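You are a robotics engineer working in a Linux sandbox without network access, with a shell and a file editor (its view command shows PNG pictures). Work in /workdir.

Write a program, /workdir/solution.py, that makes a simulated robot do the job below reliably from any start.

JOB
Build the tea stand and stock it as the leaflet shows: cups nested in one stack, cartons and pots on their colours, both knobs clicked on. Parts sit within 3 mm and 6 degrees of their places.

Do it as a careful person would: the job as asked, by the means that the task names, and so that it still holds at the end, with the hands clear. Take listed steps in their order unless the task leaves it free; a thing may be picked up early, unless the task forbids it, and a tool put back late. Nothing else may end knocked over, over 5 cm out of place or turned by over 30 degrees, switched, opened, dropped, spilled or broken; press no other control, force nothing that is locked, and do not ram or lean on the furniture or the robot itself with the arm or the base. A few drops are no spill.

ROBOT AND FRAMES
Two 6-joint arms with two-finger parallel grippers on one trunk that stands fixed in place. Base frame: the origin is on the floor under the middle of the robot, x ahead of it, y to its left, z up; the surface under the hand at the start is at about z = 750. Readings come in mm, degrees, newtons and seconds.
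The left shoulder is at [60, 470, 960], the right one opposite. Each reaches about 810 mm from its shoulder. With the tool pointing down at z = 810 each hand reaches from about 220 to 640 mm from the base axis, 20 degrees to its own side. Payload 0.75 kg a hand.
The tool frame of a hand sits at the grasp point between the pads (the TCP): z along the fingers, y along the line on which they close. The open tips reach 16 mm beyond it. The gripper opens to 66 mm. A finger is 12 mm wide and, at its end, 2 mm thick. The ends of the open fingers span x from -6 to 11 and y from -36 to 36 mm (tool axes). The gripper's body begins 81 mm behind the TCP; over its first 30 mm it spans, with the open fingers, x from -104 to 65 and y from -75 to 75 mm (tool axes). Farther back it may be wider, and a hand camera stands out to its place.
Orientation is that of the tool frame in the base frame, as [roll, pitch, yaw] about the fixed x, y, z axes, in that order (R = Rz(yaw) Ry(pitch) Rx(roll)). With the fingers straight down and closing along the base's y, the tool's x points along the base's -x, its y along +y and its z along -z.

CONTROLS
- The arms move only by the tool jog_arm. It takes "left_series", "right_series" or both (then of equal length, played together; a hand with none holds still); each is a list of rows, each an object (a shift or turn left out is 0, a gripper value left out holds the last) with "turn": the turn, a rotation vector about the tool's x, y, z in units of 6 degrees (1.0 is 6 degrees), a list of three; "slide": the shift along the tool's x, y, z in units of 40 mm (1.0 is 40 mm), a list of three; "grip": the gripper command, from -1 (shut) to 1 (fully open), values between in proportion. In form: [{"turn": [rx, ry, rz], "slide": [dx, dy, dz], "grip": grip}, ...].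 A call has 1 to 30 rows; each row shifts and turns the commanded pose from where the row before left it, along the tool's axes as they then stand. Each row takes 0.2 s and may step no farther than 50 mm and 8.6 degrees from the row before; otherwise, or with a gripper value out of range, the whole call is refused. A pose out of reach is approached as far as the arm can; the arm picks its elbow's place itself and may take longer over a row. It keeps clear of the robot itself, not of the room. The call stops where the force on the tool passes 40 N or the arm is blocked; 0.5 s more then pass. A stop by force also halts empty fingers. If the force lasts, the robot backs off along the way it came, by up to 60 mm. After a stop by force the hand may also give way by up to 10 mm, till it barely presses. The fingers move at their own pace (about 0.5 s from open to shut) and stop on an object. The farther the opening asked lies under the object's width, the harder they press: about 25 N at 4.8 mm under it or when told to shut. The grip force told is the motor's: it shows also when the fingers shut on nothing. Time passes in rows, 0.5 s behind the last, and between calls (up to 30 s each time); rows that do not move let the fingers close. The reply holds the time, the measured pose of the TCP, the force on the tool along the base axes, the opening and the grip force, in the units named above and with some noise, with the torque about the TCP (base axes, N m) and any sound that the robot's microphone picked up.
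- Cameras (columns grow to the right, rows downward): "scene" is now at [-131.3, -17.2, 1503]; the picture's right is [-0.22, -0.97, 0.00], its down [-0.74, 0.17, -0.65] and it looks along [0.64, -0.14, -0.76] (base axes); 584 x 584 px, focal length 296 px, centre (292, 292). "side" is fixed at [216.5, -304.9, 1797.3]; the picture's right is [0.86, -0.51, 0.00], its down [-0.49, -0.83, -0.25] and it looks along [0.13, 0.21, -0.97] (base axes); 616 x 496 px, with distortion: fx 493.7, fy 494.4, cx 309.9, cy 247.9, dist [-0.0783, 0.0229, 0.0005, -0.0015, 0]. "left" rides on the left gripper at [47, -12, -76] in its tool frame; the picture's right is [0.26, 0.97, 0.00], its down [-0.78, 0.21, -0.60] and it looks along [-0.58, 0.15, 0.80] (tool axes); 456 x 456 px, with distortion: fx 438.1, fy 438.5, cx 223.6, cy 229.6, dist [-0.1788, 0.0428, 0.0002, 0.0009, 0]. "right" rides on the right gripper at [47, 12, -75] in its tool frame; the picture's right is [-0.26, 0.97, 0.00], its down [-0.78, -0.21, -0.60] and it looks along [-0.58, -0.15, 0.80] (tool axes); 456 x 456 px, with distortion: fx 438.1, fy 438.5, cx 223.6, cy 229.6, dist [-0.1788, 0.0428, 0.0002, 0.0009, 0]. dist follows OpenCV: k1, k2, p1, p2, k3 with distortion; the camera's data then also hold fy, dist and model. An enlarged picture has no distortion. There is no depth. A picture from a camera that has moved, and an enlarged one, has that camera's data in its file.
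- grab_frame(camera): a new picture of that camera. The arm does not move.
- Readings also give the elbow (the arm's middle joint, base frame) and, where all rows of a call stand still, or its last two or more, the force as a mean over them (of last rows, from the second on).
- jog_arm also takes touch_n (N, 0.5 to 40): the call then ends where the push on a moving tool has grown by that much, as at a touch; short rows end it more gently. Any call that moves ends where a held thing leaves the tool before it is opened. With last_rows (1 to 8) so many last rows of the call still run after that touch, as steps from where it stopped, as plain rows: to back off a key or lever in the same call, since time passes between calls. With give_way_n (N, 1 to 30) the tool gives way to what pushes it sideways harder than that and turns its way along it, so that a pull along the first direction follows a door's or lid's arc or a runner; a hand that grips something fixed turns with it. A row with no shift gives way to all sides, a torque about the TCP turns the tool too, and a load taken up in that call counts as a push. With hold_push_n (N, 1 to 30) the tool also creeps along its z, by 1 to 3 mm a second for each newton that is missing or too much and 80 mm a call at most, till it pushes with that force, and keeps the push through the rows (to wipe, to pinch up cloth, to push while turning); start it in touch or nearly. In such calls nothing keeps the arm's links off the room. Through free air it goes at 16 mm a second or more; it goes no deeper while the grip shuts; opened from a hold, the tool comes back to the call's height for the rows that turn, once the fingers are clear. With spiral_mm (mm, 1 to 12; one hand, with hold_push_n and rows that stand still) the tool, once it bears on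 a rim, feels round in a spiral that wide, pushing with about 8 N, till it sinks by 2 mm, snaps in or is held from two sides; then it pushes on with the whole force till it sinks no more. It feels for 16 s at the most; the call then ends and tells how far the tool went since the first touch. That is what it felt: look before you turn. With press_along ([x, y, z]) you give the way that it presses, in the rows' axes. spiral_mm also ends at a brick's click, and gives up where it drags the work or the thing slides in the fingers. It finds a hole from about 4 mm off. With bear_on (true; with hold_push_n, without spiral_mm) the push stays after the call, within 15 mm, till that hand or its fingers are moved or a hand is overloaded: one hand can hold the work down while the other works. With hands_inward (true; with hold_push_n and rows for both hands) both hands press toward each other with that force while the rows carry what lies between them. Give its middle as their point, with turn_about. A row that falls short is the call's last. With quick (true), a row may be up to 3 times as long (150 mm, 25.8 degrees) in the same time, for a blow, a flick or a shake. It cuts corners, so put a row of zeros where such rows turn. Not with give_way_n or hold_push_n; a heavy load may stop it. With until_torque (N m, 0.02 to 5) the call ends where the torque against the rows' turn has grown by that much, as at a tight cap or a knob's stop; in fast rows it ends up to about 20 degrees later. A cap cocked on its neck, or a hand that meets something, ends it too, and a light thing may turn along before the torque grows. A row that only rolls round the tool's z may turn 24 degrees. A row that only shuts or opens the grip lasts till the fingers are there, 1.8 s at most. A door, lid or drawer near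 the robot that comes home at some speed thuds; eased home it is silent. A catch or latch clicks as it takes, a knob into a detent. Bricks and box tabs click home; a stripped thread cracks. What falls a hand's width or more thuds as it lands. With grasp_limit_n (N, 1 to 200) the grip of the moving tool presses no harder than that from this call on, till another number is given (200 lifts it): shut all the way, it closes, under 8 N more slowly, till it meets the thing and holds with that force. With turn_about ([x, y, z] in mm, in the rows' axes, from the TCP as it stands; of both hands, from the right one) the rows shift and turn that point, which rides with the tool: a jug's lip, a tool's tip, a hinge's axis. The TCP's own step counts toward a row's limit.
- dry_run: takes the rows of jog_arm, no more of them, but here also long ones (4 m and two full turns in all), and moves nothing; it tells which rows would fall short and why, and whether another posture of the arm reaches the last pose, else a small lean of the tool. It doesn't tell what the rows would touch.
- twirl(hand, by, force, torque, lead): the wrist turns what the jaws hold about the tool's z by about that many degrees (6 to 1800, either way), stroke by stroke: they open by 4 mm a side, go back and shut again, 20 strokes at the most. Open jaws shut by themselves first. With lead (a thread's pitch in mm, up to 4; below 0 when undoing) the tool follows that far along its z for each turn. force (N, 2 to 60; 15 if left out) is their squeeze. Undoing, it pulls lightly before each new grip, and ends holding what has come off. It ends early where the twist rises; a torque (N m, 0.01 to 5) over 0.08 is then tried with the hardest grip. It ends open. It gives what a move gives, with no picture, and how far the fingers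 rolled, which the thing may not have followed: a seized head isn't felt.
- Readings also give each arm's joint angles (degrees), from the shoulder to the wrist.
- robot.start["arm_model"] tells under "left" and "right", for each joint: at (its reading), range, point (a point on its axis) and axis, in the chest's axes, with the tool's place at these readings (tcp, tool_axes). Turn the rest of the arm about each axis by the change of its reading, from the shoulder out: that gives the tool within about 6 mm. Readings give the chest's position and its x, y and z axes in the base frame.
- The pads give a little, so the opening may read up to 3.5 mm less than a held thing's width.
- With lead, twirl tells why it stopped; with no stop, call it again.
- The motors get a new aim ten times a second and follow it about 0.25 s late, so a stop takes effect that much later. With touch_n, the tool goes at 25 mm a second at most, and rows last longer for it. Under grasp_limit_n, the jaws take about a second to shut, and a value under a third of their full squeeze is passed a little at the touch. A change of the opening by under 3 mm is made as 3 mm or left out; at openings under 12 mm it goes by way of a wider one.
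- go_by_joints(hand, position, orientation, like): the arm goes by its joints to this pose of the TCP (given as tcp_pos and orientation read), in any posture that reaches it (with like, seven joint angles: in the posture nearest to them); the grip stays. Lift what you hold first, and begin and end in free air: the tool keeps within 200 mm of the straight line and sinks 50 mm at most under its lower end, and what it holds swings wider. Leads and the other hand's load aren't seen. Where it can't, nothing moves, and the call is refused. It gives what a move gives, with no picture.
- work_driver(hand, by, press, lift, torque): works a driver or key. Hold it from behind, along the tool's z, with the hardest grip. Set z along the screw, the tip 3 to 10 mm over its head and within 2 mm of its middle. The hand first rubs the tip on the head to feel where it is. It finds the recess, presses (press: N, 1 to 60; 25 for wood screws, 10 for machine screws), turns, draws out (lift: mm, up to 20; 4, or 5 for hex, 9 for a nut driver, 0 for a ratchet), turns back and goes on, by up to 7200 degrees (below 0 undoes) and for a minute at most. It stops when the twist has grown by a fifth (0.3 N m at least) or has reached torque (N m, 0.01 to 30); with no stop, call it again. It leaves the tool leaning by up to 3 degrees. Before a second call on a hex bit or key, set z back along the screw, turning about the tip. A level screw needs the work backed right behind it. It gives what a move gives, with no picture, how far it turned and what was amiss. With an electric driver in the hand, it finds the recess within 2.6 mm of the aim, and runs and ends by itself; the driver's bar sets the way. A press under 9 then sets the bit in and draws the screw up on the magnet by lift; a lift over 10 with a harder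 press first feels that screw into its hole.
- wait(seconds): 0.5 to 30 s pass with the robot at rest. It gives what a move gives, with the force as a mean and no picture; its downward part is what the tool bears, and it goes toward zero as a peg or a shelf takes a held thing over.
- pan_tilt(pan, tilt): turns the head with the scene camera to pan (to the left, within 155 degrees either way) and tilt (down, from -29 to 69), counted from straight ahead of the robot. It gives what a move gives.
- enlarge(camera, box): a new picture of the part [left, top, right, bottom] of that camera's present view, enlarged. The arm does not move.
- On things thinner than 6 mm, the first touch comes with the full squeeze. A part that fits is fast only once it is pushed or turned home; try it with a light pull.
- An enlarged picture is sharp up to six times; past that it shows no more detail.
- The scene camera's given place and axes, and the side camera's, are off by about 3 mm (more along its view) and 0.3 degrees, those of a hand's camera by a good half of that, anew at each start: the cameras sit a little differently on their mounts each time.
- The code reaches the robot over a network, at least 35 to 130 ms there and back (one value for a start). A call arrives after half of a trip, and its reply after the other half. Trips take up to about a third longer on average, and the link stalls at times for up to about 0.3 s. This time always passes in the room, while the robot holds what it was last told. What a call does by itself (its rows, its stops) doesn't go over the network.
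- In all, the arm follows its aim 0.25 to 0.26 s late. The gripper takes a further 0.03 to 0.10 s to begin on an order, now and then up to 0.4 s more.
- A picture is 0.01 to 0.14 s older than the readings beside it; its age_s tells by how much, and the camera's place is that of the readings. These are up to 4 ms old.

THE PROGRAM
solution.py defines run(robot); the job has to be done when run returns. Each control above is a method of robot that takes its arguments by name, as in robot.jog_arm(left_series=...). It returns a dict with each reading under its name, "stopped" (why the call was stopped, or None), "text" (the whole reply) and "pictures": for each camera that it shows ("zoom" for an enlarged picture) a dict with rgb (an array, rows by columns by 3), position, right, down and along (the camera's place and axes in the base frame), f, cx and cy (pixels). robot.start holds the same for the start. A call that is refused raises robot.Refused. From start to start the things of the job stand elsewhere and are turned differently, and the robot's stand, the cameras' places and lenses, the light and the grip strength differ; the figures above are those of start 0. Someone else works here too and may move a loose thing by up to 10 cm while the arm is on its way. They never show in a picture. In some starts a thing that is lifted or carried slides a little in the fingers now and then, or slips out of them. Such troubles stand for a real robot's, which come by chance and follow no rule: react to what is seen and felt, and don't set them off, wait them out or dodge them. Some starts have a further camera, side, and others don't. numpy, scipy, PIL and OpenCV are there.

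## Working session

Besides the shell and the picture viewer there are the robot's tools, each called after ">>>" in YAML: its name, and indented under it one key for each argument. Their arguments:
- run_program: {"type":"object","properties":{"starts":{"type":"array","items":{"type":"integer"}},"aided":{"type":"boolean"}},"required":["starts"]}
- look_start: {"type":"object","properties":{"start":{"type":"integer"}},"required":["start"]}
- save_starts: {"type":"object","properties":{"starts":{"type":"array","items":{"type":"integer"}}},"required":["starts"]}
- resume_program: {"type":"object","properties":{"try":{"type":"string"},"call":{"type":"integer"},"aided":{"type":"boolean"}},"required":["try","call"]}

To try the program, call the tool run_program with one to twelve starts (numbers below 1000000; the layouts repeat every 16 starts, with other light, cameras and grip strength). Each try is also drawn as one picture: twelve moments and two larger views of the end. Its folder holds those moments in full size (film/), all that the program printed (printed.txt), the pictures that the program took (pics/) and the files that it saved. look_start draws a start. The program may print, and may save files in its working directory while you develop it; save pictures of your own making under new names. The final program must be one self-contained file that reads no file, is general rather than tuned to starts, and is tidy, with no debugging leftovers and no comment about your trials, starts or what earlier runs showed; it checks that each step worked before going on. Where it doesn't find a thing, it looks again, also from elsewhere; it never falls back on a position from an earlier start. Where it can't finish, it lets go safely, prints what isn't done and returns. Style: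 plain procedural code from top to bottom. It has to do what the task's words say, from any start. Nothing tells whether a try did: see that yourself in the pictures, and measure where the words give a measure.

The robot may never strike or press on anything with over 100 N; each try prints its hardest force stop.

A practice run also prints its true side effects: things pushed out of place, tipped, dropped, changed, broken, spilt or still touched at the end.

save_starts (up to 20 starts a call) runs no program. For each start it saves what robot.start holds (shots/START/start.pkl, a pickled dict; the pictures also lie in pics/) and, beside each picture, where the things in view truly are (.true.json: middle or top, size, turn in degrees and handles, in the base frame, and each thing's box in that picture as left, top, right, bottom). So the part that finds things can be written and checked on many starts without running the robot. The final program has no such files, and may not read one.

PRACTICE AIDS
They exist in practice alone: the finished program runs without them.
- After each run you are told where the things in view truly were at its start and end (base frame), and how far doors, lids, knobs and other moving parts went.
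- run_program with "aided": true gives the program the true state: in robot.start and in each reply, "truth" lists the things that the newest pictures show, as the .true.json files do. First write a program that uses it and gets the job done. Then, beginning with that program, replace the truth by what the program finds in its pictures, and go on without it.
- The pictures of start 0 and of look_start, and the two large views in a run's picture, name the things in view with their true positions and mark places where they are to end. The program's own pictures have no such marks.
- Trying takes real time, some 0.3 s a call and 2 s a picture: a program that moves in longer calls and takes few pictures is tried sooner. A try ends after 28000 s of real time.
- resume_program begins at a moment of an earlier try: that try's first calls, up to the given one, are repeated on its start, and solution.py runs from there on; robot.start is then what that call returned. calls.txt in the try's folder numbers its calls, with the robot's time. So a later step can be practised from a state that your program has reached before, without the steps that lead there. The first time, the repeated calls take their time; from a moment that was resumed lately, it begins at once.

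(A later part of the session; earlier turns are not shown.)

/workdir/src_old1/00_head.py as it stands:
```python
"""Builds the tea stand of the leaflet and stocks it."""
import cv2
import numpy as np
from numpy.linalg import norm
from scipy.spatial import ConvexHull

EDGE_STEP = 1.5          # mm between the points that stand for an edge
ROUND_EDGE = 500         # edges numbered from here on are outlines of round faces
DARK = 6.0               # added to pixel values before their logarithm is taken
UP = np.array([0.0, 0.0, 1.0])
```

```bash
cd /workdir; ls; wc -l src/*.py; cat build.sh; cat src/00_head.py src/10_geometry.py
```

```text
build.sh
dev.py
mont.py
pics
runs
shots
solution.py
src
src_old1
src_old2
start0
tmp
    40 src/00_head.py
   217 src/10_geometry.py
   116 src/20_parts.py
   317 src/30_vision.py
   137 src/40_arm.py
   132 src/45_path.py
   246 src/50_look.py
   146 src/60_plan.py
   305 src/70_handle.py
   169 src/80_job.py
    58 src/base0.py
    40 src/e1.py
    17 src/e10.py
    20 src/e11.py
    39 src/e12.py
    19 src/e13.py
    33 src/e14.py
    14 src/e15.py
    23 src/e16.py
    47 src/e2.py
    29 src/e3.py
    15 src/e4.py
    37 src/e5.py
    21 src/e6.py
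    31 src/e7.py
    16 src/e8.py
    24 src/e9.py
   112 src/wrap.py
  2420 total
#!/bin/bash
# usage: build.sh experiment [run tag]
cd /workdir
cat src/[0-9]*.py src/wrap.py src/$1.py > solution.py
if [ -n "$2" ]; then echo "RESUME=('$2','$3')" >> solution.py; grep "CHECKPOINT $3" runs/$2/log.txt; fi
python -m pyflakes solution.py 2>/dev/null | head; python -c "import ast;ast.parse(open('solution.py').read())"
"""Builds the tea stand of the leaflet and stocks it."""
import itertools

import cv2
import numpy as np
from numpy.linalg import norm
from scipy.spatial import ConvexHull

EDGE_STEP = 1.5          # mm between the points that stand for an edge
ROUND_EDGE = 500         # edges numbered from here on are outlines of round faces
DARK = 6.0               # added to pixel values before their logarithm is taken
SHADE = 0.65             # the share of a change in brightness that is put down to light and shade
CELL = 4                 # pixels along the side of a cell in the search for things
UP = np.array([0.0, 0.0, 1.0])
SAG = 3.0                # mm that the tool hangs below its aim
TOOL_PLAY = np.array([0.35, 0.35, 0.35, 0.1, 0.1, 0.1])       # what the arm's model leaves unexplained
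LOW_JOINTS = np.array([-160, -85, 19, -165, 14, -166])
HIGH_JOINTS = np.array([160, 78, 150, 165, 120, 166])
RELIEF_CORNER, RELIEF_PITCH, RELIEF_CELLS = np.array([100.0, -800.0]), 1.5, (600, 1068)
MARGINS = np.array([1.5, 4.5, 9.0, 18.0])
SAFE_HEIGHT = 25.0       # mm that the hand and its load keep above all things on their way
PAD = np.array([2.5, 0.0, 8.0])                        # the middle of the pads' ends, in the tool's axes
HOVER = 26.0             # mm above the first touch from which the hand comes down
RELEASE = 10.0           # mm by which the fingers open to let go
SLACK_UP, SLACK_DOWN = -7.0, 5.5       # mm that the tool stays above its aim after rising and after sinking
FRICTION = np.array([0, 1.0, 0.85, 0, 0.25, 0])       # degrees that a joint's aim turns back before the joint follows
AGILITY = np.array([0.002, 0.1, 0.002, 1, 1, 1])      # how readily each joint takes on a fine correction
PECKS = ((0, 0), (0, 0), (0, 0.7), (0.7, -0.4), (-0.7, -0.4), (0, 0), (0, -1.1), (1.1, 0.6), (-1.1, 0.6), (0, 0))
STIFFNESS = np.array([80, 80, 80, 10, 10, 10])       # N m for each radian by which a joint is off its aim
SQUEEZE = {"cup": 3}     # N, for things that give in a full grip
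CUP_WIDTH = 57.6         # mm of opening below which a cup turns oval
EDGE_PLAY = {"black": 0.5, "white": 0.2, "cup": 0.25, "knob": 0.2, "green": 0.2, "red": 0.2, "yellow": 0.2}     # mm; else 0.1
SURVEY_LOOKS = (((250, -120, 400), (80, 0, 20)), ((100, -260, 350), (40, -70, 20)), ((330, -60, 420), (260, -30, 0)))

STATE = {"covariance": np.zeros((0, 0)), "clicks": 0}     # also the robot, its last reply and the scene camera
FRAMES = []                                  # every pose that is estimated
ARMS = {}
THINGS = {}


# ---------------------------------------------------------------- poses (4 x 4 matrices; mm and degrees)

def pose(position=(0, 0, 0), rotation=None):
    T = np.eye(4)
    T[:3, 3] = position
    if rotation is not None:
        T[:3, :3] = rotation
    return T


def turn(vector):
    """Rotation matrix of a rotation vector."""
    return cv2.Rodrigues(np.radians(np.asarray(vector, float)))[0]


def turn_vector(R):
    sine = np.array([R[2, 1] - R[1, 2], R[0, 2] - R[2, 0], R[1, 0] - R[0, 1]]) / 2
    size, cosine = norm(sine), (np.trace(R) - 1) / 2
    if size < 1e-4:
        return np.degrees(sine if cosine > 0 else cv2.Rodrigues(np.ascontiguousarray(R))[0].ravel())
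    return np.degrees(sine / size * np.arctan2(size, cosine))


def step(change):
    """Pose of six numbers: a shift and a rotation vector."""
    return pose(change[:3], turn(change[3:]))


def difference(A, B):
    """The six numbers that lead from pose A to pose B, in A's axes."""
    D = inverse(A) @ B
    return np.r_[D[:3, 3], turn_vector(D[:3, :3])]


def inverse(T):
    return pose(-T[:3, :3].T @ T[:3, 3], T[:3, :3].T)


def apply(T, points):
    return np.asarray(points, float) @ T[:3, :3].T + T[:3, 3]


def flat(x, y, z, yaw=0.0):
    return pose((x, y, z), turn((0, 0, yaw)))


def shifted(T, by):
    return pose(T[:3, 3] + by, T[:3, :3])


def unit(v):
    v = np.asarray(v, float)
    return v / np.maximum(norm(v, axis=-1, keepdims=True), 1e-12)


def yaw_of(T):
    return np.degrees(np.arctan2(T[1, 0], T[0, 0]))


def tilt_of(T):
    return np.degrees(np.arccos(np.clip(T[2, 2], -1, 1)))


def nearest_rotation(axes):
    u, _, v = np.linalg.svd(np.array(axes, float).T)
    return u @ v


def tool_pose(position, along, x_toward):
    z = unit(along)
    x = unit(np.asarray(x_toward, float) - z * np.dot(x_toward, z))
    return pose(position, np.c_[x, np.cross(z, x), z])


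# ---------------------------------------------------------------- convex solids, from which all shapes are made

def hull(corners, colour=None, lines=(), holes=()):
    """A convex solid. One without a colour only hides what is behind it."""
    corners = np.asarray(corners, float)
    planes = np.unique(np.round(ConvexHull(corners).equations, 5), axis=0)
    return dict(normals=planes[:, :3], offsets=-planes[:, 3], cone=None, corners=corners,
                colour=colour, shading=0.38, lines=list(lines), rings=[], holes=list(holes))


def prism(outline, y0, y1, colour=None, holes=()):
    """A convex outline in x and z, drawn out along y."""
    front, back = ([(x, y, z) for x, z in outline] for y in (y0, y1))
    lines = list(zip(front, back)) + [(side[i - 1], side[i]) for side in (front, back) for i in range(len(side))]
    return hull(front + back, colour, lines, holes)


def block(x, y, z, colour=None, holes=()):
    return prism([(x[0], z[0]), (x[1], z[0]), (x[1], z[1]), (x[0], z[1])], y[0], y[1], colour, holes)


def drum(x, y, z, radii, colour=None, holes=(), shading=0.38):
    """An upright cylinder or cone, with one radius for each of its two heights."""
    slope = (radii[1] - radii[0]) / (z[1] - z[0])
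    corners = [(x + r * np.cos(a), y + r * np.sin(a), h) for r, h in zip(radii, z) for a in np.arange(12) * np.pi / 6]
    return dict(normals=np.array([[0, 0, -1.0], [0, 0, 1.0]]), offsets=np.array([-z[0], z[1]], float),
                cone=(x, y, radii[0] - slope * z[0], slope), corners=np.array(corners), colour=colour, shading=shading,
                lines=[], rings=[(x, y, h, r) for h, r in zip(z, radii)], holes=list(holes))


def shape(solids):
    """Several solids as one body, with points along all their edges."""
    points, tangents, edges = [np.zeros((0, 3))], [np.zeros((0, 3))], [np.zeros(0, int)]
    for piece in [p for s in solids for p in [s] + s["holes"] if p["colour"] is not None]:
        for a, b in piece["lines"]:
            span = np.subtract(b, a)
            count = int(norm(span) / EDGE_STEP)
            if count > 1:
                points.append(a + np.outer((np.arange(count) + 0.5) / count, span))
                tangents.append(np.tile(unit(span), (count, 1)))
                edges.append(np.full(count, len(edges)))
        for x, y, z, r in piece["rings"]:
            a = np.linspace(0, 2 * np.pi, 4 * int(np.pi * r / EDGE_STEP / 2), endpoint=False)
            points.append(np.c_[x + r * np.cos(a), y + r * np.sin(a), z + 0 * a])
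            tangents.append(np.c_[-np.sin(a), np.cos(a), 0 * a])
            edges.append(np.full(len(a), len(edges)))
    corners = np.vstack([s["corners"] for s in solids])
    low, high = corners.min(0), corners.max(0)
    return dict(solids=solids, points=np.vstack(points), tangents=np.vstack(tangents), edges=np.concatenate(edges),
                corners=corners, low=low, high=high, middle=(low + high) / 2, radius=norm(high - low) / 2 + 2, stretch=np.ones(3))


def crossing(solid, origin, rays):
    """Where rays enter and leave a convex solid, and by which faces (-1: the round one)."""
    rate = solid["normals"] @ rays.T
    rate[rate == 0] = 1e-12
    t = (solid["offsets"] - solid["normals"] @ origin)[:, None] / rate
    entering, leaving = np.where(rate < 0, t, -np.inf), np.where(rate > 0, t, np.inf)
    face_in, face_out = entering.argmax(0), leaving.argmin(0)
    t_in, t_out = entering.max(0), leaving.min(0)
    if solid["cone"]:
        x, y, radius, slope = solid["cone"]
        start = np.array([origin[0] - x, origin[1] - y, radius + slope * origin[2]])
        way, sign = rays * (1, 1, slope), np.array([1, 1, -1])
        a, b, c = way ** 2 @ sign + 1e-12, way @ (start * sign), start ** 2 @ sign
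        root = np.sqrt(np.maximum(b * b - a * c, 0))
        first, second = (-b - root) / a, (-b + root) / a
        first = np.where((a < 0) & (way[:, 2] < 0), -np.inf, np.where(b * b < a * c, np.inf, first))
        second = np.where((a < 0) & (way[:, 2] > 0), np.inf, second)
        face_in, face_out = np.where(first > t_in, -1, face_in), np.where(second < t_out, -1, face_out)
        t_in, t_out = np.maximum(t_in, first), np.minimum(t_out, second)
    return t_in, t_out, face_in, face_out


def face_normals(solid, faces, points):
    normals = solid["normals"][faces]
    if solid["cone"]:
        x, y, _, slope = solid["cone"]
        around = unit(np.c_[unit(points[:, :2] - (x, y)), np.full(len(points), -slope)])
        normals = np.where(faces[:, None] < 0, around, normals)
    return normals


def cast(bodies, origin, rays):
    """Distance, body and expected log colour that each unit ray meets. Bodies are (shape, pose) pairs."""
    depth, owner = np.full(len(rays), 1e5), np.full(len(rays), -1)
    colour = np.full((len(rays), 3), np.nan)
    for index, (body, T) in enumerate(bodies):
        centre = apply(T, body["middle"]) - origin
        near = np.flatnonzero(centre @ centre - (rays @ centre) ** 2 < body["radius"] ** 2)
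        if not len(near):
            continue
        start, ways = (v @ T[:3, :3] / body["stretch"] for v in (origin - T[:3, 3], rays[near]))
        for solid in body["solids"]:
            t, t_out, face, _ = crossing(solid, start, ways)
            hit = np.flatnonzero((t < t_out) & (t > 0) & (t < depth[near]))
            if not len(hit):
                continue
            t, t_out, way = t[hit], t_out[hit], ways[hit]
            normal = face_normals(solid, face[hit], start + t[:, None] * way)
            paint = np.tile(np.array(solid["colour"] or (np.nan,) * 3, float), (len(hit), 1))
            for hole in solid["holes"]:
                h_in, h_out, _, h_face = crossing(hole, start, way)
                inside = np.flatnonzero((h_in < t + 0.02) & (t < h_out))
                if len(inside):
                    t[inside] = h_out[inside]
                    normal[inside] = -face_normals(hole, h_face[inside], start + t[inside, None] * way[inside])
                    paint[inside] = hole["colour"] or np.nan
            seen = (t < t_out - 0.02) & (t < depth[near[hit]])
            where = near[hit[seen]]
            depth[where], owner[where] = t[seen], index
            colour[where] = np.log(paint[seen] * (1 + solid["shading"] * (normal[seen] @ T[2, :3] - 1))[:, None] + DARK)
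    return depth, owner, colour


def distance_to(body, T, points):
    """How far the points are from a body, at least; below zero inside. Holes count as filled."""
    local = (points - T[:3, 3]) @ T[:3, :3]
    best = np.full(len(points), np.inf)
    for solid in body["solids"]:
        beyond = (solid["normals"] @ local.T - solid["offsets"][:, None]).max(0)
        if solid["cone"]:
            x, y, radius, slope = solid["cone"]
            beyond = np.maximum(beyond, np.hypot(local[:, 0] - x, local[:, 1] - y) - radius - slope * local[:, 2])
        best = np.minimum(best, beyond)
    return best



def skin(body, pitch=6.0):
    """Points all over the surface of a body, by which it is tested against others."""
    if "skin" not in body:
        points = []
        for solid in body["solids"]:
            for a, b, c in solid["corners"][ConvexHull(solid["corners"]).simplices]:
                count = int(max(norm(b - a), norm(c - a), norm(c - b)) / (0.6 * pitch)) + 1
                u, v = np.array(np.triu_indices(count + 1)) / count
                points.append(a + np.outer(u, b - a) + np.outer(1 - v, c - a))
        points = np.vstack(points)
        first = np.unique(np.round(points / pitch), axis=0, return_index=True)[1]
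        body["skin"] = np.vstack([body["corners"], points[first]])
    return body["skin"]
```

```bash
cd /workdir; cat src/20_parts.py src/40_arm.py
```

```text
# ---------------------------------------------------------------- the kit (origin at the foot, x along the long side)

WALNUT, BIRCH, TEAL, OAK = (74, 51, 35), (106, 90, 58), (38, 59, 60), (101, 93, 69)
GROOVE, RECESS, CUP_BROWN, CUP_WHITE, FINGER_GREY = (32, 20, 12), (53, 37, 26), (54, 38, 23), (135, 135, 128), (17, 17, 18)
PAINT = {"green": (37, 82, 47), "red": (98, 38, 33), "yellow": (127, 105, 29), "white": (120, 122, 120), "black": (22, 25, 27)}
TRAY_Z, TABLE_Z = 755.0, 750.0
DECK, GROOVE_DEPTH, RECESS_DEPTH = 26.0, 8.0, 8.0
WALL_Y, DIVIDER_X, PANEL_X, CUP_X = 42.0, 45.0, 135.0, -90.0
CUP_PITCH = 15.0
CARTONS, POTS, PLATES = ("green", "red", "yellow"), ("white", "black"), ("divider", "panel")
POCKET_X = {"green": -27.0, "red": 0.0, "yellow": 27.0, "white": 69.6, "black": 110.6}


def base_shape():
    floor = DECK - RECESS_DEPTH
    holes = [block((-150.5, 150.5), (y - 3.25, y + 3.25), (DECK - GROOVE_DEPTH, DECK), GROOVE) for y in (-WALL_Y, WALL_Y)]
    holes.append(drum(CUP_X, 0, (floor, DECK), (24.75, 24.75), RECESS))
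    marks = []
    for colour, x in POCKET_X.items():
        if colour in POTS:
            holes.append(drum(x, 0, (floor, DECK), (17.75, 17.75), RECESS))
        else:
            holes.append(block((x - 11.75, x + 11.75), (-28.75, 28.75), (floor, DECK), RECESS))
        radius = 12 if colour in POTS else 9
        marks.append(drum(x, 0, (floor, floor + 0.3), (radius, radius), PAINT[colour]))
    return shape([block((-160, 160), (-60, 60), (12, DECK), WALNUT, holes), block((-158, 158), (-56, 56), (0, 12))] + marks)


def wall_shape():
    ends = [-150] + [x + side * 3.3 for x in (-PANEL_X, -DIVIDER_X, DIVIDER_X, PANEL_X) for side in (-1, 1)] + [150]
    teeth = [prism([(a, 36), (b, 36), (b, 54), (b - 2, 56), (a + 2, 56), (a, 54)], -3, 3, BIRCH)
             for a, b in zip(ends[::2], ends[1::2])]
    return shape([block((-150, 150), (-3, 3), (0, 36), BIRCH)] + teeth)


def cross_plate(half_outline, more=()):
    """A plate with two slots from below, which straddle the long walls."""
    outline = half_outline + [(-x, z) for x, z in half_outline[::-1]]
    ends = [-58, -WALL_Y - 3.3, -WALL_Y + 3.3, WALL_Y - 3.3, WALL_Y + 3.3, 58]
    legs = [prism([(a + 1.5, 0), (b - 1.5, 0), (b, 1.5), (b, 24.5), (a, 24.5), (a, 1.5)], -3, 3, BIRCH)
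            for a, b in zip(ends[::2], ends[1::2])]
    return shape([prism([(-58, 24.5), (58, 24.5)] + outline, -3, 3, BIRCH)] + legs + list(more))


def tray_shape():
    """The tray with its holders, the table and the leaflet, seen from where the base lies when it is delivered."""
    solids = [block((-368, 368), (-185, 125), (-5, 0), TEAL), block((-650, 650), (-215, 520), (-30, -5), OAK)]
    solids += [block((x - 8, x + 8), (y - 8.5, y + 8.5), (0, 10)) for x in (-110, 110) for y in (-93, -146)]
    solids += [block((x - 9.5, x + 9.5), (21, 81), (0, 12)) for x in (205, 245, 285, 325)]
    solids += [block((x - 4, x + 4), (88, 118), (0, 16)) for x in (-90, 90)]
    solids += [block((x - 4, x + 4), (-190, 130), (-5, 5)) for x in (-368, 368)]
    solids += [block((-372, 372), (y - 4, y + 4), (-5, 5)) for y in (-186, 126)]
    solids.append(hull([(x, y, z) for x in (-245, 195) for y, z in ((195, -5), (400, -5), (335, 265))]))
    for solid in solids:
        solid["lines"] = []
    return shape(solids)


SHAPES = {
    "base": base_shape(),
    "wall": wall_shape(),
    "tray": tray_shape(),
    "divider": cross_plate([(58, 60), (52, 66)]),
    "panel": cross_plate([(58, 60), (20, 131), (14, 135)], [drum(0, 0, (135, 157), (3, 3), WALNUT)]),
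    "rail": shape([block((-155, 155), (-12, 12), (0, 10), WALNUT,
                         [drum(x, 0, (0, 10), (4, 4), GROOVE) for x in (-PANEL_X, PANEL_X)])]),
    "cup": shape([drum(0, 0, (0, 60), (22.5, 29.6), CUP_BROWN, [drum(0, 0, (4, 60), (22.5, 28.9))]),
                  drum(0, 0, (60, 61.8), (30.7, 30.7), CUP_WHITE, [drum(0, 0, (60, 61.8), (28.9, 28.9))], shading=0)]),
    "knob": shape([drum(0, 0, (0, 15.5), (9.9, 9.9), PAINT["red"]), drum(0, 0, (15.5, 20), (9.9, 7), PAINT["red"])]),
}
for name in CARTONS:
    SHAPES[name] = shape([block((-28, 28), (-11, 11), (0, 78), PAINT[name])])
for name in POTS:
    radius = 16.6 if name == "black" else 17       # the black one mirrors its surroundings along its outline
    SHAPES[name] = shape([drum(0, 0, (0, 70), (radius, radius), PAINT[name], [drum(0, 0, (3, 70), (15.3, 15.3))]),
                          drum(0, 0, (70, 100), (13.5, 16))])
for name, body in SHAPES.items():
    body["round"] = name in ("cup", "knob") + POTS
    body["height"] = 70 if name in POTS else body["high"][2]
    body["colours"] = [solid["colour"] for solid in body["solids"] if solid["colour"]]
SHAPES["black"]["colours"] += [(22, 33, 33), (62, 50, 32)]       # the tray mirrored in it, and its stirrers

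# Each part by name, with its kind and, if it comes in a holder, its place on the tray.
PARTS = [("base", "base", None), ("near wall", "wall", flat(0, -145.7, 0)), ("far wall", "wall", flat(0, -92.8, 0)),
         ("first divider", "divider", flat(205.5, 51.1, 0, 90)), ("second divider", "divider", flat(245.5, 51.1, 0, 90)),
         ("first panel", "panel", flat(285.5, 51.1, 0, 90)), ("second panel", "panel", flat(325.5, 51.1, 0, 90)),
         ("rail", "rail", flat(0, 103, 16))]
PARTS += [(colour + " carton", colour, None) for colour in CARTONS]
PARTS += [("cup %d" % number, "cup", None) for number in range(1, 6)]
PARTS += [(colour + " pot", colour, None) for colour in POTS]
PARTS += [("knob %d" % number, "knob", None) for number in (1, 2)]


def finger_shape(side):
    """A finger, from its inner face at the tip. Only the edges that the hand's camera sees are marked."""
    def section(z, x, y):
        return [(a, side * b, z) for a in x for b in y]

    tip, waist = section(15.27, (-1.67, 8.08), (0, 2.5)), section(-20.7, (-14.47, 15.42), (3.53, 17.68))
    lines = [(tip[0], waist[0]), (tip[3], waist[3]), (tip[0], tip[2])]
    return shape([hull(tip + waist, FINGER_GREY, lines),
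                  hull(waist + section(-60, (-28, 29), (5, 30)) + section(-75, (-20, 20), (5, 28)))])


def palm_shape(side):
    """The gripper behind its fingers, with the cameras on it and the wrist."""
    rail = [(x, y, z) for z in (-72, -103) for sx in (-1, 1) for sy in (-1, 1) for x, y in ((33 * sx, 45 * sy), (20 * sx, 76 * sy))]
    return shape([hull(rail), block((33, 68), sorted((-side * 2, -side * 22)), (-100, -74)),
                  block((-107, -33), (-26, 26), (-140, -92)), block((-33, 33), (-33, 33), (-225, -103))])


FINGER_SHAPES = [finger_shape(side) for side in (1, -1)]
FOREARM = shape([block((-25, 25), (-48, 48), (-70, 22)), block((-26, 26), (-30, 30), (-320, -70))])
UPPER_ARM = shape([block((-70, 35), (-55, 55), (-40, 330))])


# ---------------------------------------------------------------- the arms' build
# Joint angles here: heading, lean of the upper arm, bend of the elbow, forearm roll, wrist bend, tool roll.
# The readings are off by what the frames stand, flange (the joints' zeros), tool and camera come to hold.

def set_up_arm(start, hand):
    model = start["arm_model"][hand]
    chest = pose(start["chest position"], nearest_rotation(start["chest axes"]))
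    shoulder, elbow, wrist = np.array(model["point"])[[1, 3, 5]]
    tool = chest @ pose(model["tcp"], nearest_rotation(model["tool_axes"]))
    arm = dict(name=hand, side=1 if hand == "left" else -1, shoulder=pose(apply(chest, shoulder)), aim=tool, reading=tool,
               lengths=(norm(elbow - shoulder), norm(wrist - elbow), norm(model["tcp"] - wrist)), held=None, resting=False,
               mount=inverse(tool) @ stated_pose(start["pictures"][hand]))
    arm["stand"] = frame(arm["shoulder"], None, (5, 5, 2, 0.4, 0.4, 0.2))
    arm["flange"] = frame(np.eye(4), arm["stand"], (0.8, 0.8, 0.6, 2.2, 2.2, 2.2))
    arm["tool"] = frame(np.eye(4), arm["flange"], TOOL_PLAY)
    arm["camera"] = frame(arm["mount"], arm["tool"], (1.8, 1.8, 1.8, 0.2, 0.2, 0.2))
    arm["grip"] = frame(np.eye(4), arm["tool"], np.ones(6))
    arm["fingers"] = [frame(np.eye(4), arm["tool"], shape=s, play=0.05) for s in FINGER_SHAPES]
    arm["palm"] = frame(np.eye(4), arm["tool"], shape=palm_shape(arm["side"]))
    arm["limbs"] = [frame(np.eye(4), arm["stand"], shape=s) for s in (UPPER_ARM, FOREARM)]
    ARMS[hand] = arm


def other(arm):
    return ARMS["right" if arm["name"] == "left" else "left"]


def links(arm, q):
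    """Poses of upper arm, forearm, wrist housing, wrist and tool about the shoulder; each has its z along the link."""
    upper_length, fore_length, hand_length = arm["lengths"]
    upper = pose(rotation=turn((0, 0, q[0])) @ turn((0, q[1], 0)))
    fore = upper @ pose((0, 0, upper_length), turn((0, q[2], 0)))
    housing = fore @ pose((0, 0, fore_length), turn((0, 0, q[3])))
    wrist = housing @ pose(rotation=turn((0, q[4], 0)))
    return upper, fore, housing, wrist, wrist @ pose((0, 0, hand_length), turn((0, 0, q[5])))


def solve_joints(arm, T):
    """Joint angles, elbow up, that put the tool at poses about the shoulder, or as near as the stretched arm gets."""
    upper, fore, hand = arm["lengths"]
    x, y, z = np.moveaxis(T[..., :3, 3] - hand * T[..., :3, 2], -1, 0)
    reach, heading = np.sqrt(x * x + y * y + z * z), np.arctan2(y, x)
    bend = np.arccos(np.clip((reach ** 2 - upper ** 2 - fore ** 2) / (2 * upper * fore), -1, 1))
    lean = np.arccos(z / reach) - np.arctan2(fore * np.sin(bend), upper + fore * np.cos(bend))
    along = np.stack([np.sin(lean + bend) * np.cos(heading), np.sin(lean + bend) * np.sin(heading), np.cos(lean + bend)], -1)
    level = np.stack([-np.sin(heading), np.cos(heading), 0 * heading], -1)
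    R = np.stack([np.cross(level, along), level, along], -2) @ T[..., :3, :3]
    wrist = np.arctan2(R[..., 1, 2], R[..., 0, 2]), np.arccos(np.clip(R[..., 2, 2], -1, 1)), np.arctan2(R[..., 2, 1], -R[..., 2, 0])
    return np.degrees(np.stack([heading, lean, bend, *wrist], -1))


def joints_for(arm, T):
    return solve_joints(arm, inverse(arm["stand"]["T"]) @ T)


def tool_at(arm, q):
    return arm["stand"]["T"] @ links(arm, q)[-1]


def strain(arm, q):
    """How awkward postures are; infinite beyond the joints' ranges."""
    reading = q - arm["flange"]["total"]
    room = np.minimum(reading - LOW_JOINTS, HIGH_JOINTS - reading)
    return np.where(room.min(-1) < 0, np.inf, (1 - np.minimum(room / 16, 1)) ** 2 @ (1, 1, 3, 1, 2, 1))


def note_reading(arm, reading):
    """Moves the frames of an arm to a new reading of its tool's pose."""
    moved = difference(arm["reading"], reading)
    keep = np.exp(-norm(moved[:3]) / 250 - norm(moved[3:]) / 50 - 0.005)
    arm["tool"]["T"] = step(keep * difference(np.eye(4), arm["tool"]["T"]))
    loosen(arm["tool"], TOOL_PLAY * np.sqrt(1 - keep ** 2), keep)
    arm["reading"] = reading
    arm["q"] = solve_joints(arm, inverse(arm["shoulder"]) @ reading) + arm["flange"]["total"]
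    upper, _, housing, _, tool = links(arm, arm["q"])
    gear = [100 * difference(tool, links(arm, arm["q"] + 0.01 * joint)[-1]) for joint in np.eye(6)]
    arm["flange"].update(T=tool, gear=np.transpose(gear))
    arm["limbs"][0]["T"], arm["limbs"][1]["T"] = upper, housing


def note_reply(reply):
    STATE["reply"] = reply
    STATE["clicks"] += "click" in reply["text"].lower()
    for hand, arm in ARMS.items():
        roll, pitch, yaw = reply[hand + "_orientation"]
        note_reading(arm, pose(reply[hand + "_tcp_pos"], turn((0, 0, yaw)) @ turn((0, pitch, 0)) @ turn((roll, 0, 0))))
        arm["opening"] = reply[hand + "_gripper_width"]
        for finger, side in zip(arm["fingers"], (1, -1)):
            finger["T"] = pose((0, side * arm["opening"] / 2, 0))
        if arm["held"] and arm["held"]["kind"] == "cup":
            arm["held"]["shape"]["stretch"][1] = np.clip(arm["opening"] / CUP_WIDTH, 0.7, 1)


def bodies_of(arm):
    return arm["fingers"] + [arm["palm"]] + arm["limbs"]


# ---------------------------------------------------------------- moving

def jog(arm, aims, stride=30.0, **options):
    """Leads the commanded pose through the aims. Returns why it was stopped, or None."""
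    rows = []
    for A, B in zip([arm["aim"]] + aims, aims):
        shift, spin = B[:3, 3] - A[:3, 3], difference(A, B)[3:]
        count = max(1, int(np.ceil(max(norm(shift), 4.5 * norm(spin)) / stride)))
        for i in range(count):
            axes = A[:3, :3] @ turn(spin * i / count)
            rows.append({"slide": (shift @ axes / count / 40).tolist(), "turn": (spin / count / 6).tolist()})
    arm["aim"] = aims[-1]
    for first in range(0, len(rows), 30):
        reply = STATE["robot"].jog_arm(**{arm["name"] + "_series": rows[first:first + 30]}, **options)
        note_reply(reply)
        if reply["stopped"]:
            arm["aim"] = arm["reading"]
            return reply["stopped"]
    return None


def aim_for(arm, q):
    return arm["shoulder"] @ links(arm, q - arm["flange"]["total"])[-1]


def turn_joints(arm, by, stride=14.0):
    """Moves the aim by as much as turns the joints by these angles."""
    q = solve_joints(arm, inverse(arm["shoulder"]) @ arm["aim"])
    return jog(arm, [arm["shoulder"] @ links(arm, q + by)[-1]], stride)


def joints_toward(arm, goal):
    return joints_for(arm, goal) - joints_for(arm, where(arm["tool"]))


def set_opening(arm, opening, **options):
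    rows = [{"grip": float(np.clip(opening / 33 - 1, -1, 1))}]
    note_reply(STATE["robot"].jog_arm(**{arm["name"] + "_series": rows}, **options))
```

```bash
cd /workdir; cat src/70_handle.py
```

```text
# ---------------------------------------------------------------- fine moves
# The joints' friction is steady only while they keep turning one way. So the tool comes down to its goal without
# ever rising, and the light wrist makes up for what it strays to the side.

def views_of(arm, points):
    """Enlarged views of the points by the scene camera and the resting hand, and the view of this hand."""
    cameras = ["scene"] + ([other(arm)["name"]] if other(arm)["resting"] else [])
    return [take(camera, points) for camera in cameras] + [take(arm["name"])]


def look(arm, points):
    return observe(views_of(arm, points))


def surroundings(thing, T, margin=25):
    low, high = thing["shape"]["low"] - margin, thing["shape"]["high"] + margin
    return around(T, *zip(low, high))


def slack(arm):
    """How far the tool is above its aim: some millimetres when it has come down freely, and more where it presses."""
    return arm["reading"][2, 3] - arm["aim"][2, 3]


def push(arm):
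    """By how many millimetres the slack exceeds that of a free descent."""
    return slack(arm) - min(max(arm["free"][-4:] + [SLACK_DOWN - 1.5] + [SLACK_DOWN + 2] * (len(arm["free"]) < 2)), SLACK_DOWN + 3)


def vertical(arm, height):
    """The turns of the joints that raise or lower the tool, with what their friction first takes up."""
    tool = where(arm["tool"])
    sunk = np.clip((slack(arm) - SLACK_UP) / (SLACK_DOWN - SLACK_UP), 0, 1)
    way = np.clip(joints_toward(arm, shifted(tool, np.sign(height) * UP)) / 0.04, -1, 1)
    backlash = sunk if height > 0 else max(0.75 - sunk, 0)
    return joints_toward(arm, shifted(tool, height * UP)) + backlash * FRICTION * way


def leverage(arm, point):
    """How far a point of the tool moves, in world axes, for a degree of each joint."""
    gear = arm["flange"]["gear"]
    return where(arm["tool"])[:3, :3] @ (gear[:3] + np.radians(np.cross(gear[3:].T, point)).T)


def sideways(arm, point, shift, yaw):
    """The turns of the joints, those of the wrist above all, that shift a point of the tool and turn it about the vertical."""
    tool, gear = where(arm["tool"]), arm["flange"]["gear"]
    fine = shift * min(1, 2.5 / max(norm(shift), 1e-6))
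    J = np.vstack([leverage(arm, point), tool[2, :3] @ gear[3:]])
    return AGILITY * (J.T @ np.linalg.solve(J * AGILITY @ J.T, np.r_[fine, yaw])) + joints_toward(arm, shifted(tool, shift - fine))


def align(arm, goal, tolerance):
    """Turns the tool as in the goal and brings it over the goal, at its present height."""
    for _ in range(4):
        tool = where(arm["tool"])
        over = shifted(goal, (tool[2, 3] - goal[2, 3]) * UP)
        miss = difference(tool, over)
        if norm(miss[3:]) < tolerance and norm(miss[:3]) < 2.5:
            break
        turn_joints(arm, joints_toward(arm, over))
    arm["free"] = []


def descend(arm, point, goal, least=3.0, press=5.0, leeway=0.0, exact=np.inf):
    """Lowers the tool in ever smaller steps till a point of it is as in the goal pose, and as exactly as asked.

    Returns False where it comes to bear on something."""
    last, waits = None, 0
    for _ in range(45):
        tool = where(arm["tool"])
        error = apply(goal, point) - apply(tool, point)
        aside = error * (1, 1, 0) * max(0, 1 - leeway / max(norm(error[:2]), 1e-6))
        down = error[2] < -0.6
        if not down and norm(aside) < exact + 0.06 * waits:
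            return True
        waits += not down
        yaw = turn_vector(goal[:3, :3] @ tool[:3, :3].T)[2]
        drop = max(error[2], min(-least, 0.45 * error[2]), -30) if down else 0
        shift = (0.55 if drop < -5 else 0.75) * aside + (0 if last is None else 0.2 * (aside - last))
        by = sideways(arm, point, shift, 0.5 * np.sign(yaw) * max(abs(yaw) - 0.08 - leeway / 2, 0))
        last = aside
        if turn_joints(arm, by + (vertical(arm, min(drop, -1.3)) if down else 0)):
            return False
        if down and apply(where(arm["tool"]), point)[2] - apply(tool, point)[2] < min(0.7 * drop, -0.9) and push(arm) < press:
            arm["free"].append(slack(arm))
        elif push(arm) > press:
            return False
    return False


def rub(arm, point, goal):
    """Slides a point of the tool that bears lightly on a rim to and fro across its goal. Returns whether it sinks in."""
    top, aim = apply(where(arm["tool"]), point)[2], arm["aim"]
    for _ in range(6):
        tool = where(arm["tool"])
        toward = unit((apply(goal, point) - apply(tool, point)) * (1, 1, 0))
        yaw = turn_vector(goal[:3, :3] @ tool[:3, :3].T)[2]
        ease = joints_toward(arm, shifted(tool, 0.7 * (push(arm) - 2.5) * UP))
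        if turn_joints(arm, sideways(arm, point, 1.1 * toward, 0.5 * yaw) + ease):
            break
        if apply(where(arm["tool"]), point)[2] < top - 2:
            return True
    jog(arm, [aim])
    return False


def rise(arm, height):
    """Lifts the tool straight up by about that much, or as far as the arm reaches."""
    top = where(arm["tool"])[2, 3] + height
    for _ in range(4):
        lack = top - where(arm["tool"])[2, 3]
        if lack < 3:
            break
        by = joints_toward(arm, tool_at(arm, raised(arm, arm["q"], lack + max(slack(arm) - SLACK_DOWN, 0)))) + vertical(arm, 0.01)
        turn_joints(arm, by, 10)
    arm["free"] = []


def relax(arm):
    """Takes the push out of the arm, so that the hand does not sink."""
    if slack(arm) > SLACK_DOWN:
        turn_joints(arm, joints_toward(arm, shifted(where(arm["tool"]), (slack(arm) - SLACK_DOWN + 2) * UP)))


# ---------------------------------------------------------------- taking hold and letting go

def holds(arm):
    return arm["held"] is not None and arm["opening"] > arm["grasp"]["width"] - (14 if arm["grasp"]["width"] > 12 else 4.2)


def attach(arm, thing, grasp):
    """Lets a thing ride with the hand that has shut on it, squared up between the pads."""
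    T = inverse(where(arm["tool"])) @ where(thing)
    nominal = inverse(grasp["held"])
    pad = apply(inverse(T), PAD)
    if not thing["shape"]["round"]:
        R = turn(np.degrees(np.cross(T[:3, :3] @ nominal[1, :3], (0, 1, 0)))) @ T[:3, :3]
        T = pose(PAD - R @ pad, R)
    T[1, 3] -= apply(T, apply(grasp["T"], PAD))[1]
    roll = abs(difference(grasp["T"], grasp["held"])[3:])
    put(arm["grip"], where(arm["tool"]), arm["tool"], np.r_[0.8, 0.25, 0.8, (0.5, 1.0, 0.5) + 0.3 * roll])
    put(thing, where(arm["tool"]) @ T, arm["grip"], np.full(6, 0.05))
    arm.update(held=thing, grasp=grasp)


def let_go(arm, carrier):
    """Opens the hand, a little higher if its fingers are caught, and takes it up."""
    thing, grasp = arm["held"], arm["grasp"]
    relax(arm)
    put(thing, where(thing), carrier, (0.8, 0.8, 0.8, 1, 1, 0.5))
    arm["held"], thing["shape"]["stretch"][1] = None, 1
    for _ in range(3):
        set_opening(arm, grasp["width"] + RELEASE)
        if arm["opening"] > grasp["width"] + 3:
            break
        rise(arm, 5)
    rise(arm, grasp["depth"] + 15)


def look_held(arm, place=None, touched=False):
    """Looks at what the hand holds, which may have slid and turned, and at its place. Returns whether it is still held."""
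    thing, grip = arm["held"], arm["grip"]
    if not holds(arm):
        return False
    loosen(grip, (0.3, 0.1, 0.3, 0.2, 0.4, 0.2))
    if touched:
        loosen(grip, (0.7, 0.3, 0.7, 0.5, 1.5, 0.3))
        loosen(THINGS["base"], (1.5, 1.5, 0, 0, 0, 0.5))
    views = views_of(arm, np.vstack([surroundings(thing, where(f)) for f in (place or thing, thing)]))
    down = unit(-where(arm["tool"])[2, :3] * (1, 0, 1))
    guesses = [pose(PAD + slide * down, turn((0, pivot, 0))) @ pose(-PAD) @ grip["T"]
               for slide in (0, 5, 10, 15, -5) for pivot in (0, -7, 7)]
    share = observe_anew(views, thing, grip, guesses, (3, 0.4, 3, 1.5, 4, 0.7))
    if place:
        follow(place)
    return holds(arm) and share > 0.3


def pick(arm, thing, plan):
    """Takes a thing from where it stands. Returns whether it is seen in the hand."""
    grasp = plan["grasp"]
    put(thing, plan["start"], thing["on"], (1.2, 1.2, 0.3, 0.3, 0.3, 0.1 if thing["shape"]["round"] else 1.2))
    arm["resting"] = False
    set_opening(arm, grasp["opening"])
    if not travel(arm, shifted(where(thing) @ grasp["T"], (grasp["depth"] + HOVER) * UP)):
        return False
    for height in (grasp["depth"] + 4, 0):
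        groups = look(arm, surroundings(thing, where(thing)))
        thing["known"] = agreement(groups, thing)[0] > 0.4
        if forget_moved(groups) or not thing["known"]:
            rise(arm, 50)
            return False
        if height:
            align(arm, where(thing) @ grasp["T"], 1.0)
        if not descend(arm, PAD, shifted(where(thing) @ grasp["T"], height * UP), exact=1.0):
            rise(arm, grasp["depth"] + HOVER)
            return False
    set_opening(arm, 0, grasp_limit_n=SQUEEZE.get(thing["kind"], 200))
    attach(arm, thing, grasp)
    rise(arm, 40)
    if thing["kind"] == "cup":
        loosen(arm["grip"], (3, 0.5, 2, 1, 3, 0))
    return look_held(arm)


# ---------------------------------------------------------------- putting things in their places
# A place is a frame with "gates": the heights above it at which the thing has to be exactly over it.

def hand_pose(arm, T):
    """The pose of the tool that brings what it holds to T."""
    return T @ inverse(where(arm["held"])) @ where(arm["tool"])


def foot_of(arm):
    """The foot of what the hand holds, in the tool's axes."""
    return (inverse(where(arm["tool"])) @ where(arm["held"]))[:3, 3]


def lower_held(arm, place, offset, **options):
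    """Lowers the foot of what the hand holds to a point in the axes of its place."""
    return descend(arm, foot_of(arm), hand_pose(arm, where(place) @ pose(offset)), **options)


def height_in(thing, place):
    return where(thing)[2, 3] - where(place)[2, 3]


def follow(place):
    """Moves a place over the tops of the parts that carry it."""
    things = [below["thing"] for below in place["below"]]
    tops = [apply(inverse(where(place["on"])) @ where(thing), thing["shape"]["height"] * UP) for thing in things]
    if tops:
        place["T"] = pose((*np.mean(tops, axis=0)[:2], place["T"][2, 3]), place["T"][:3, :3])
    if len(tops) == 2:
        x, y, _ = (tops[1] - tops[0]) @ place["T"][:3, :3]
        place["T"] = place["T"] @ flat(0, 0, 0, np.degrees(np.arctan(y / x)))


def release_height(arm, place):
    """How far above its place a thing is let go: a cup where the fingers are still over the rim of the one below."""
    if place["kind"] != "cup" or not place["below"]:
        return 0.0
    tips = apply(inverse(where(arm["held"])) @ where(arm["tool"]), finger_points(arm["opening"]))
    rim = height_in(place["below"][0]["thing"], place) + SHAPES["cup"]["height"]
    return max(rim + 4 - tips[:, 2].min(), 0)


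def enter(arm, place, aside):
    """Lowers what the hand holds through the gates of its place till it is down or bears on something."""
    thing = arm["held"]
    for number, gate in enumerate(place["gates"]):
        leeway = 0.4 * number
        if height_in(thing, place) > gate + 15:
            if not lower_held(arm, place, (*aside, gate + 9), leeway=leeway) or not look_held(arm, place):
                return
        if height_in(thing, place) > gate - 2:
            lower_held(arm, place, (*aside, gate + 2.5), least=1.5, press=3, leeway=leeway, exact=0.6)
            if not (lower_held(arm, place, (*aside, gate - 2.5), least=1.5, press=2.5, leeway=leeway)
                    or height_in(thing, place) < gate + 2 and rub(arm, foot_of(arm), hand_pose(arm, where(place) @ pose((*aside, 0))))):
                return
    lower_held(arm, place, (0, 0, release_height(arm, place) - 1), least=2.5, press=3.5, leeway=1.2)


def press_home(arm):
    """Pushes what the hand holds straight down, harder and harder till it clicks, and takes the push back."""
    more = -4 * np.degrees(np.degrees(leverage(arm, foot_of(arm))[2] / 1000) / STIFFNESS)
    clicks, steps = STATE["clicks"], 0
    while steps < 8 and STATE["clicks"] == clicks and not turn_joints(arm, more):
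        steps += 1
    turn_joints(arm, -steps * more)
    return STATE["clicks"] > clicks


def seat(arm, place):
    """Takes what the hand holds to its place. Returns whether it is seen to be down in it."""
    thing, first_gate = arm["held"], max(place["gates"], default=0)
    clear = max(entry_height(thing, where(place), relief()) - 10, first_gate)
    if not travel(arm, hand_pose(arm, shifted(where(place), (clear + HOVER) * UP))) or not look_held(arm, place):
        return False
    for aside in PECKS:
        if height_in(thing, place) > clear + 12:
            align(arm, hand_pose(arm, where(place)), 0.5)
            if clear > first_gate + 10:
                lower_held(arm, place, (0, 0, clear + 3), exact=1.0)
        enter(arm, place, aside)
        if place["kind"] == "knob" and height_in(thing, place) < first_gate - 1.5:
            thing["clicked"] = press_home(arm)
        relax(arm)
        if not look_held(arm, place, True):
            return False
        height, turned = height_in(thing, place), norm(difference(where(place), where(thing))[3:5])
        drop = place["drop"] + release_height(arm, place)
        if height < drop + 1.6 and turned < 3 + drop / 2:
            return True
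        if 1.6 < height < first_gate - 1.5 and place["kind"] == "wall" and rub(arm, foot_of(arm), hand_pose(arm, where(place))):
            continue
        gate = min([gate for gate in place["gates"] if gate > height - 5], default=height)
        rise(arm, (gate + 9 if turned < 2 else clear + HOVER) - height)
        loosen(THINGS["base"], (1.5, 1.5, 0, 0, 0, 0.5))
        if not look_held(arm, place):
            return False
    return False
```

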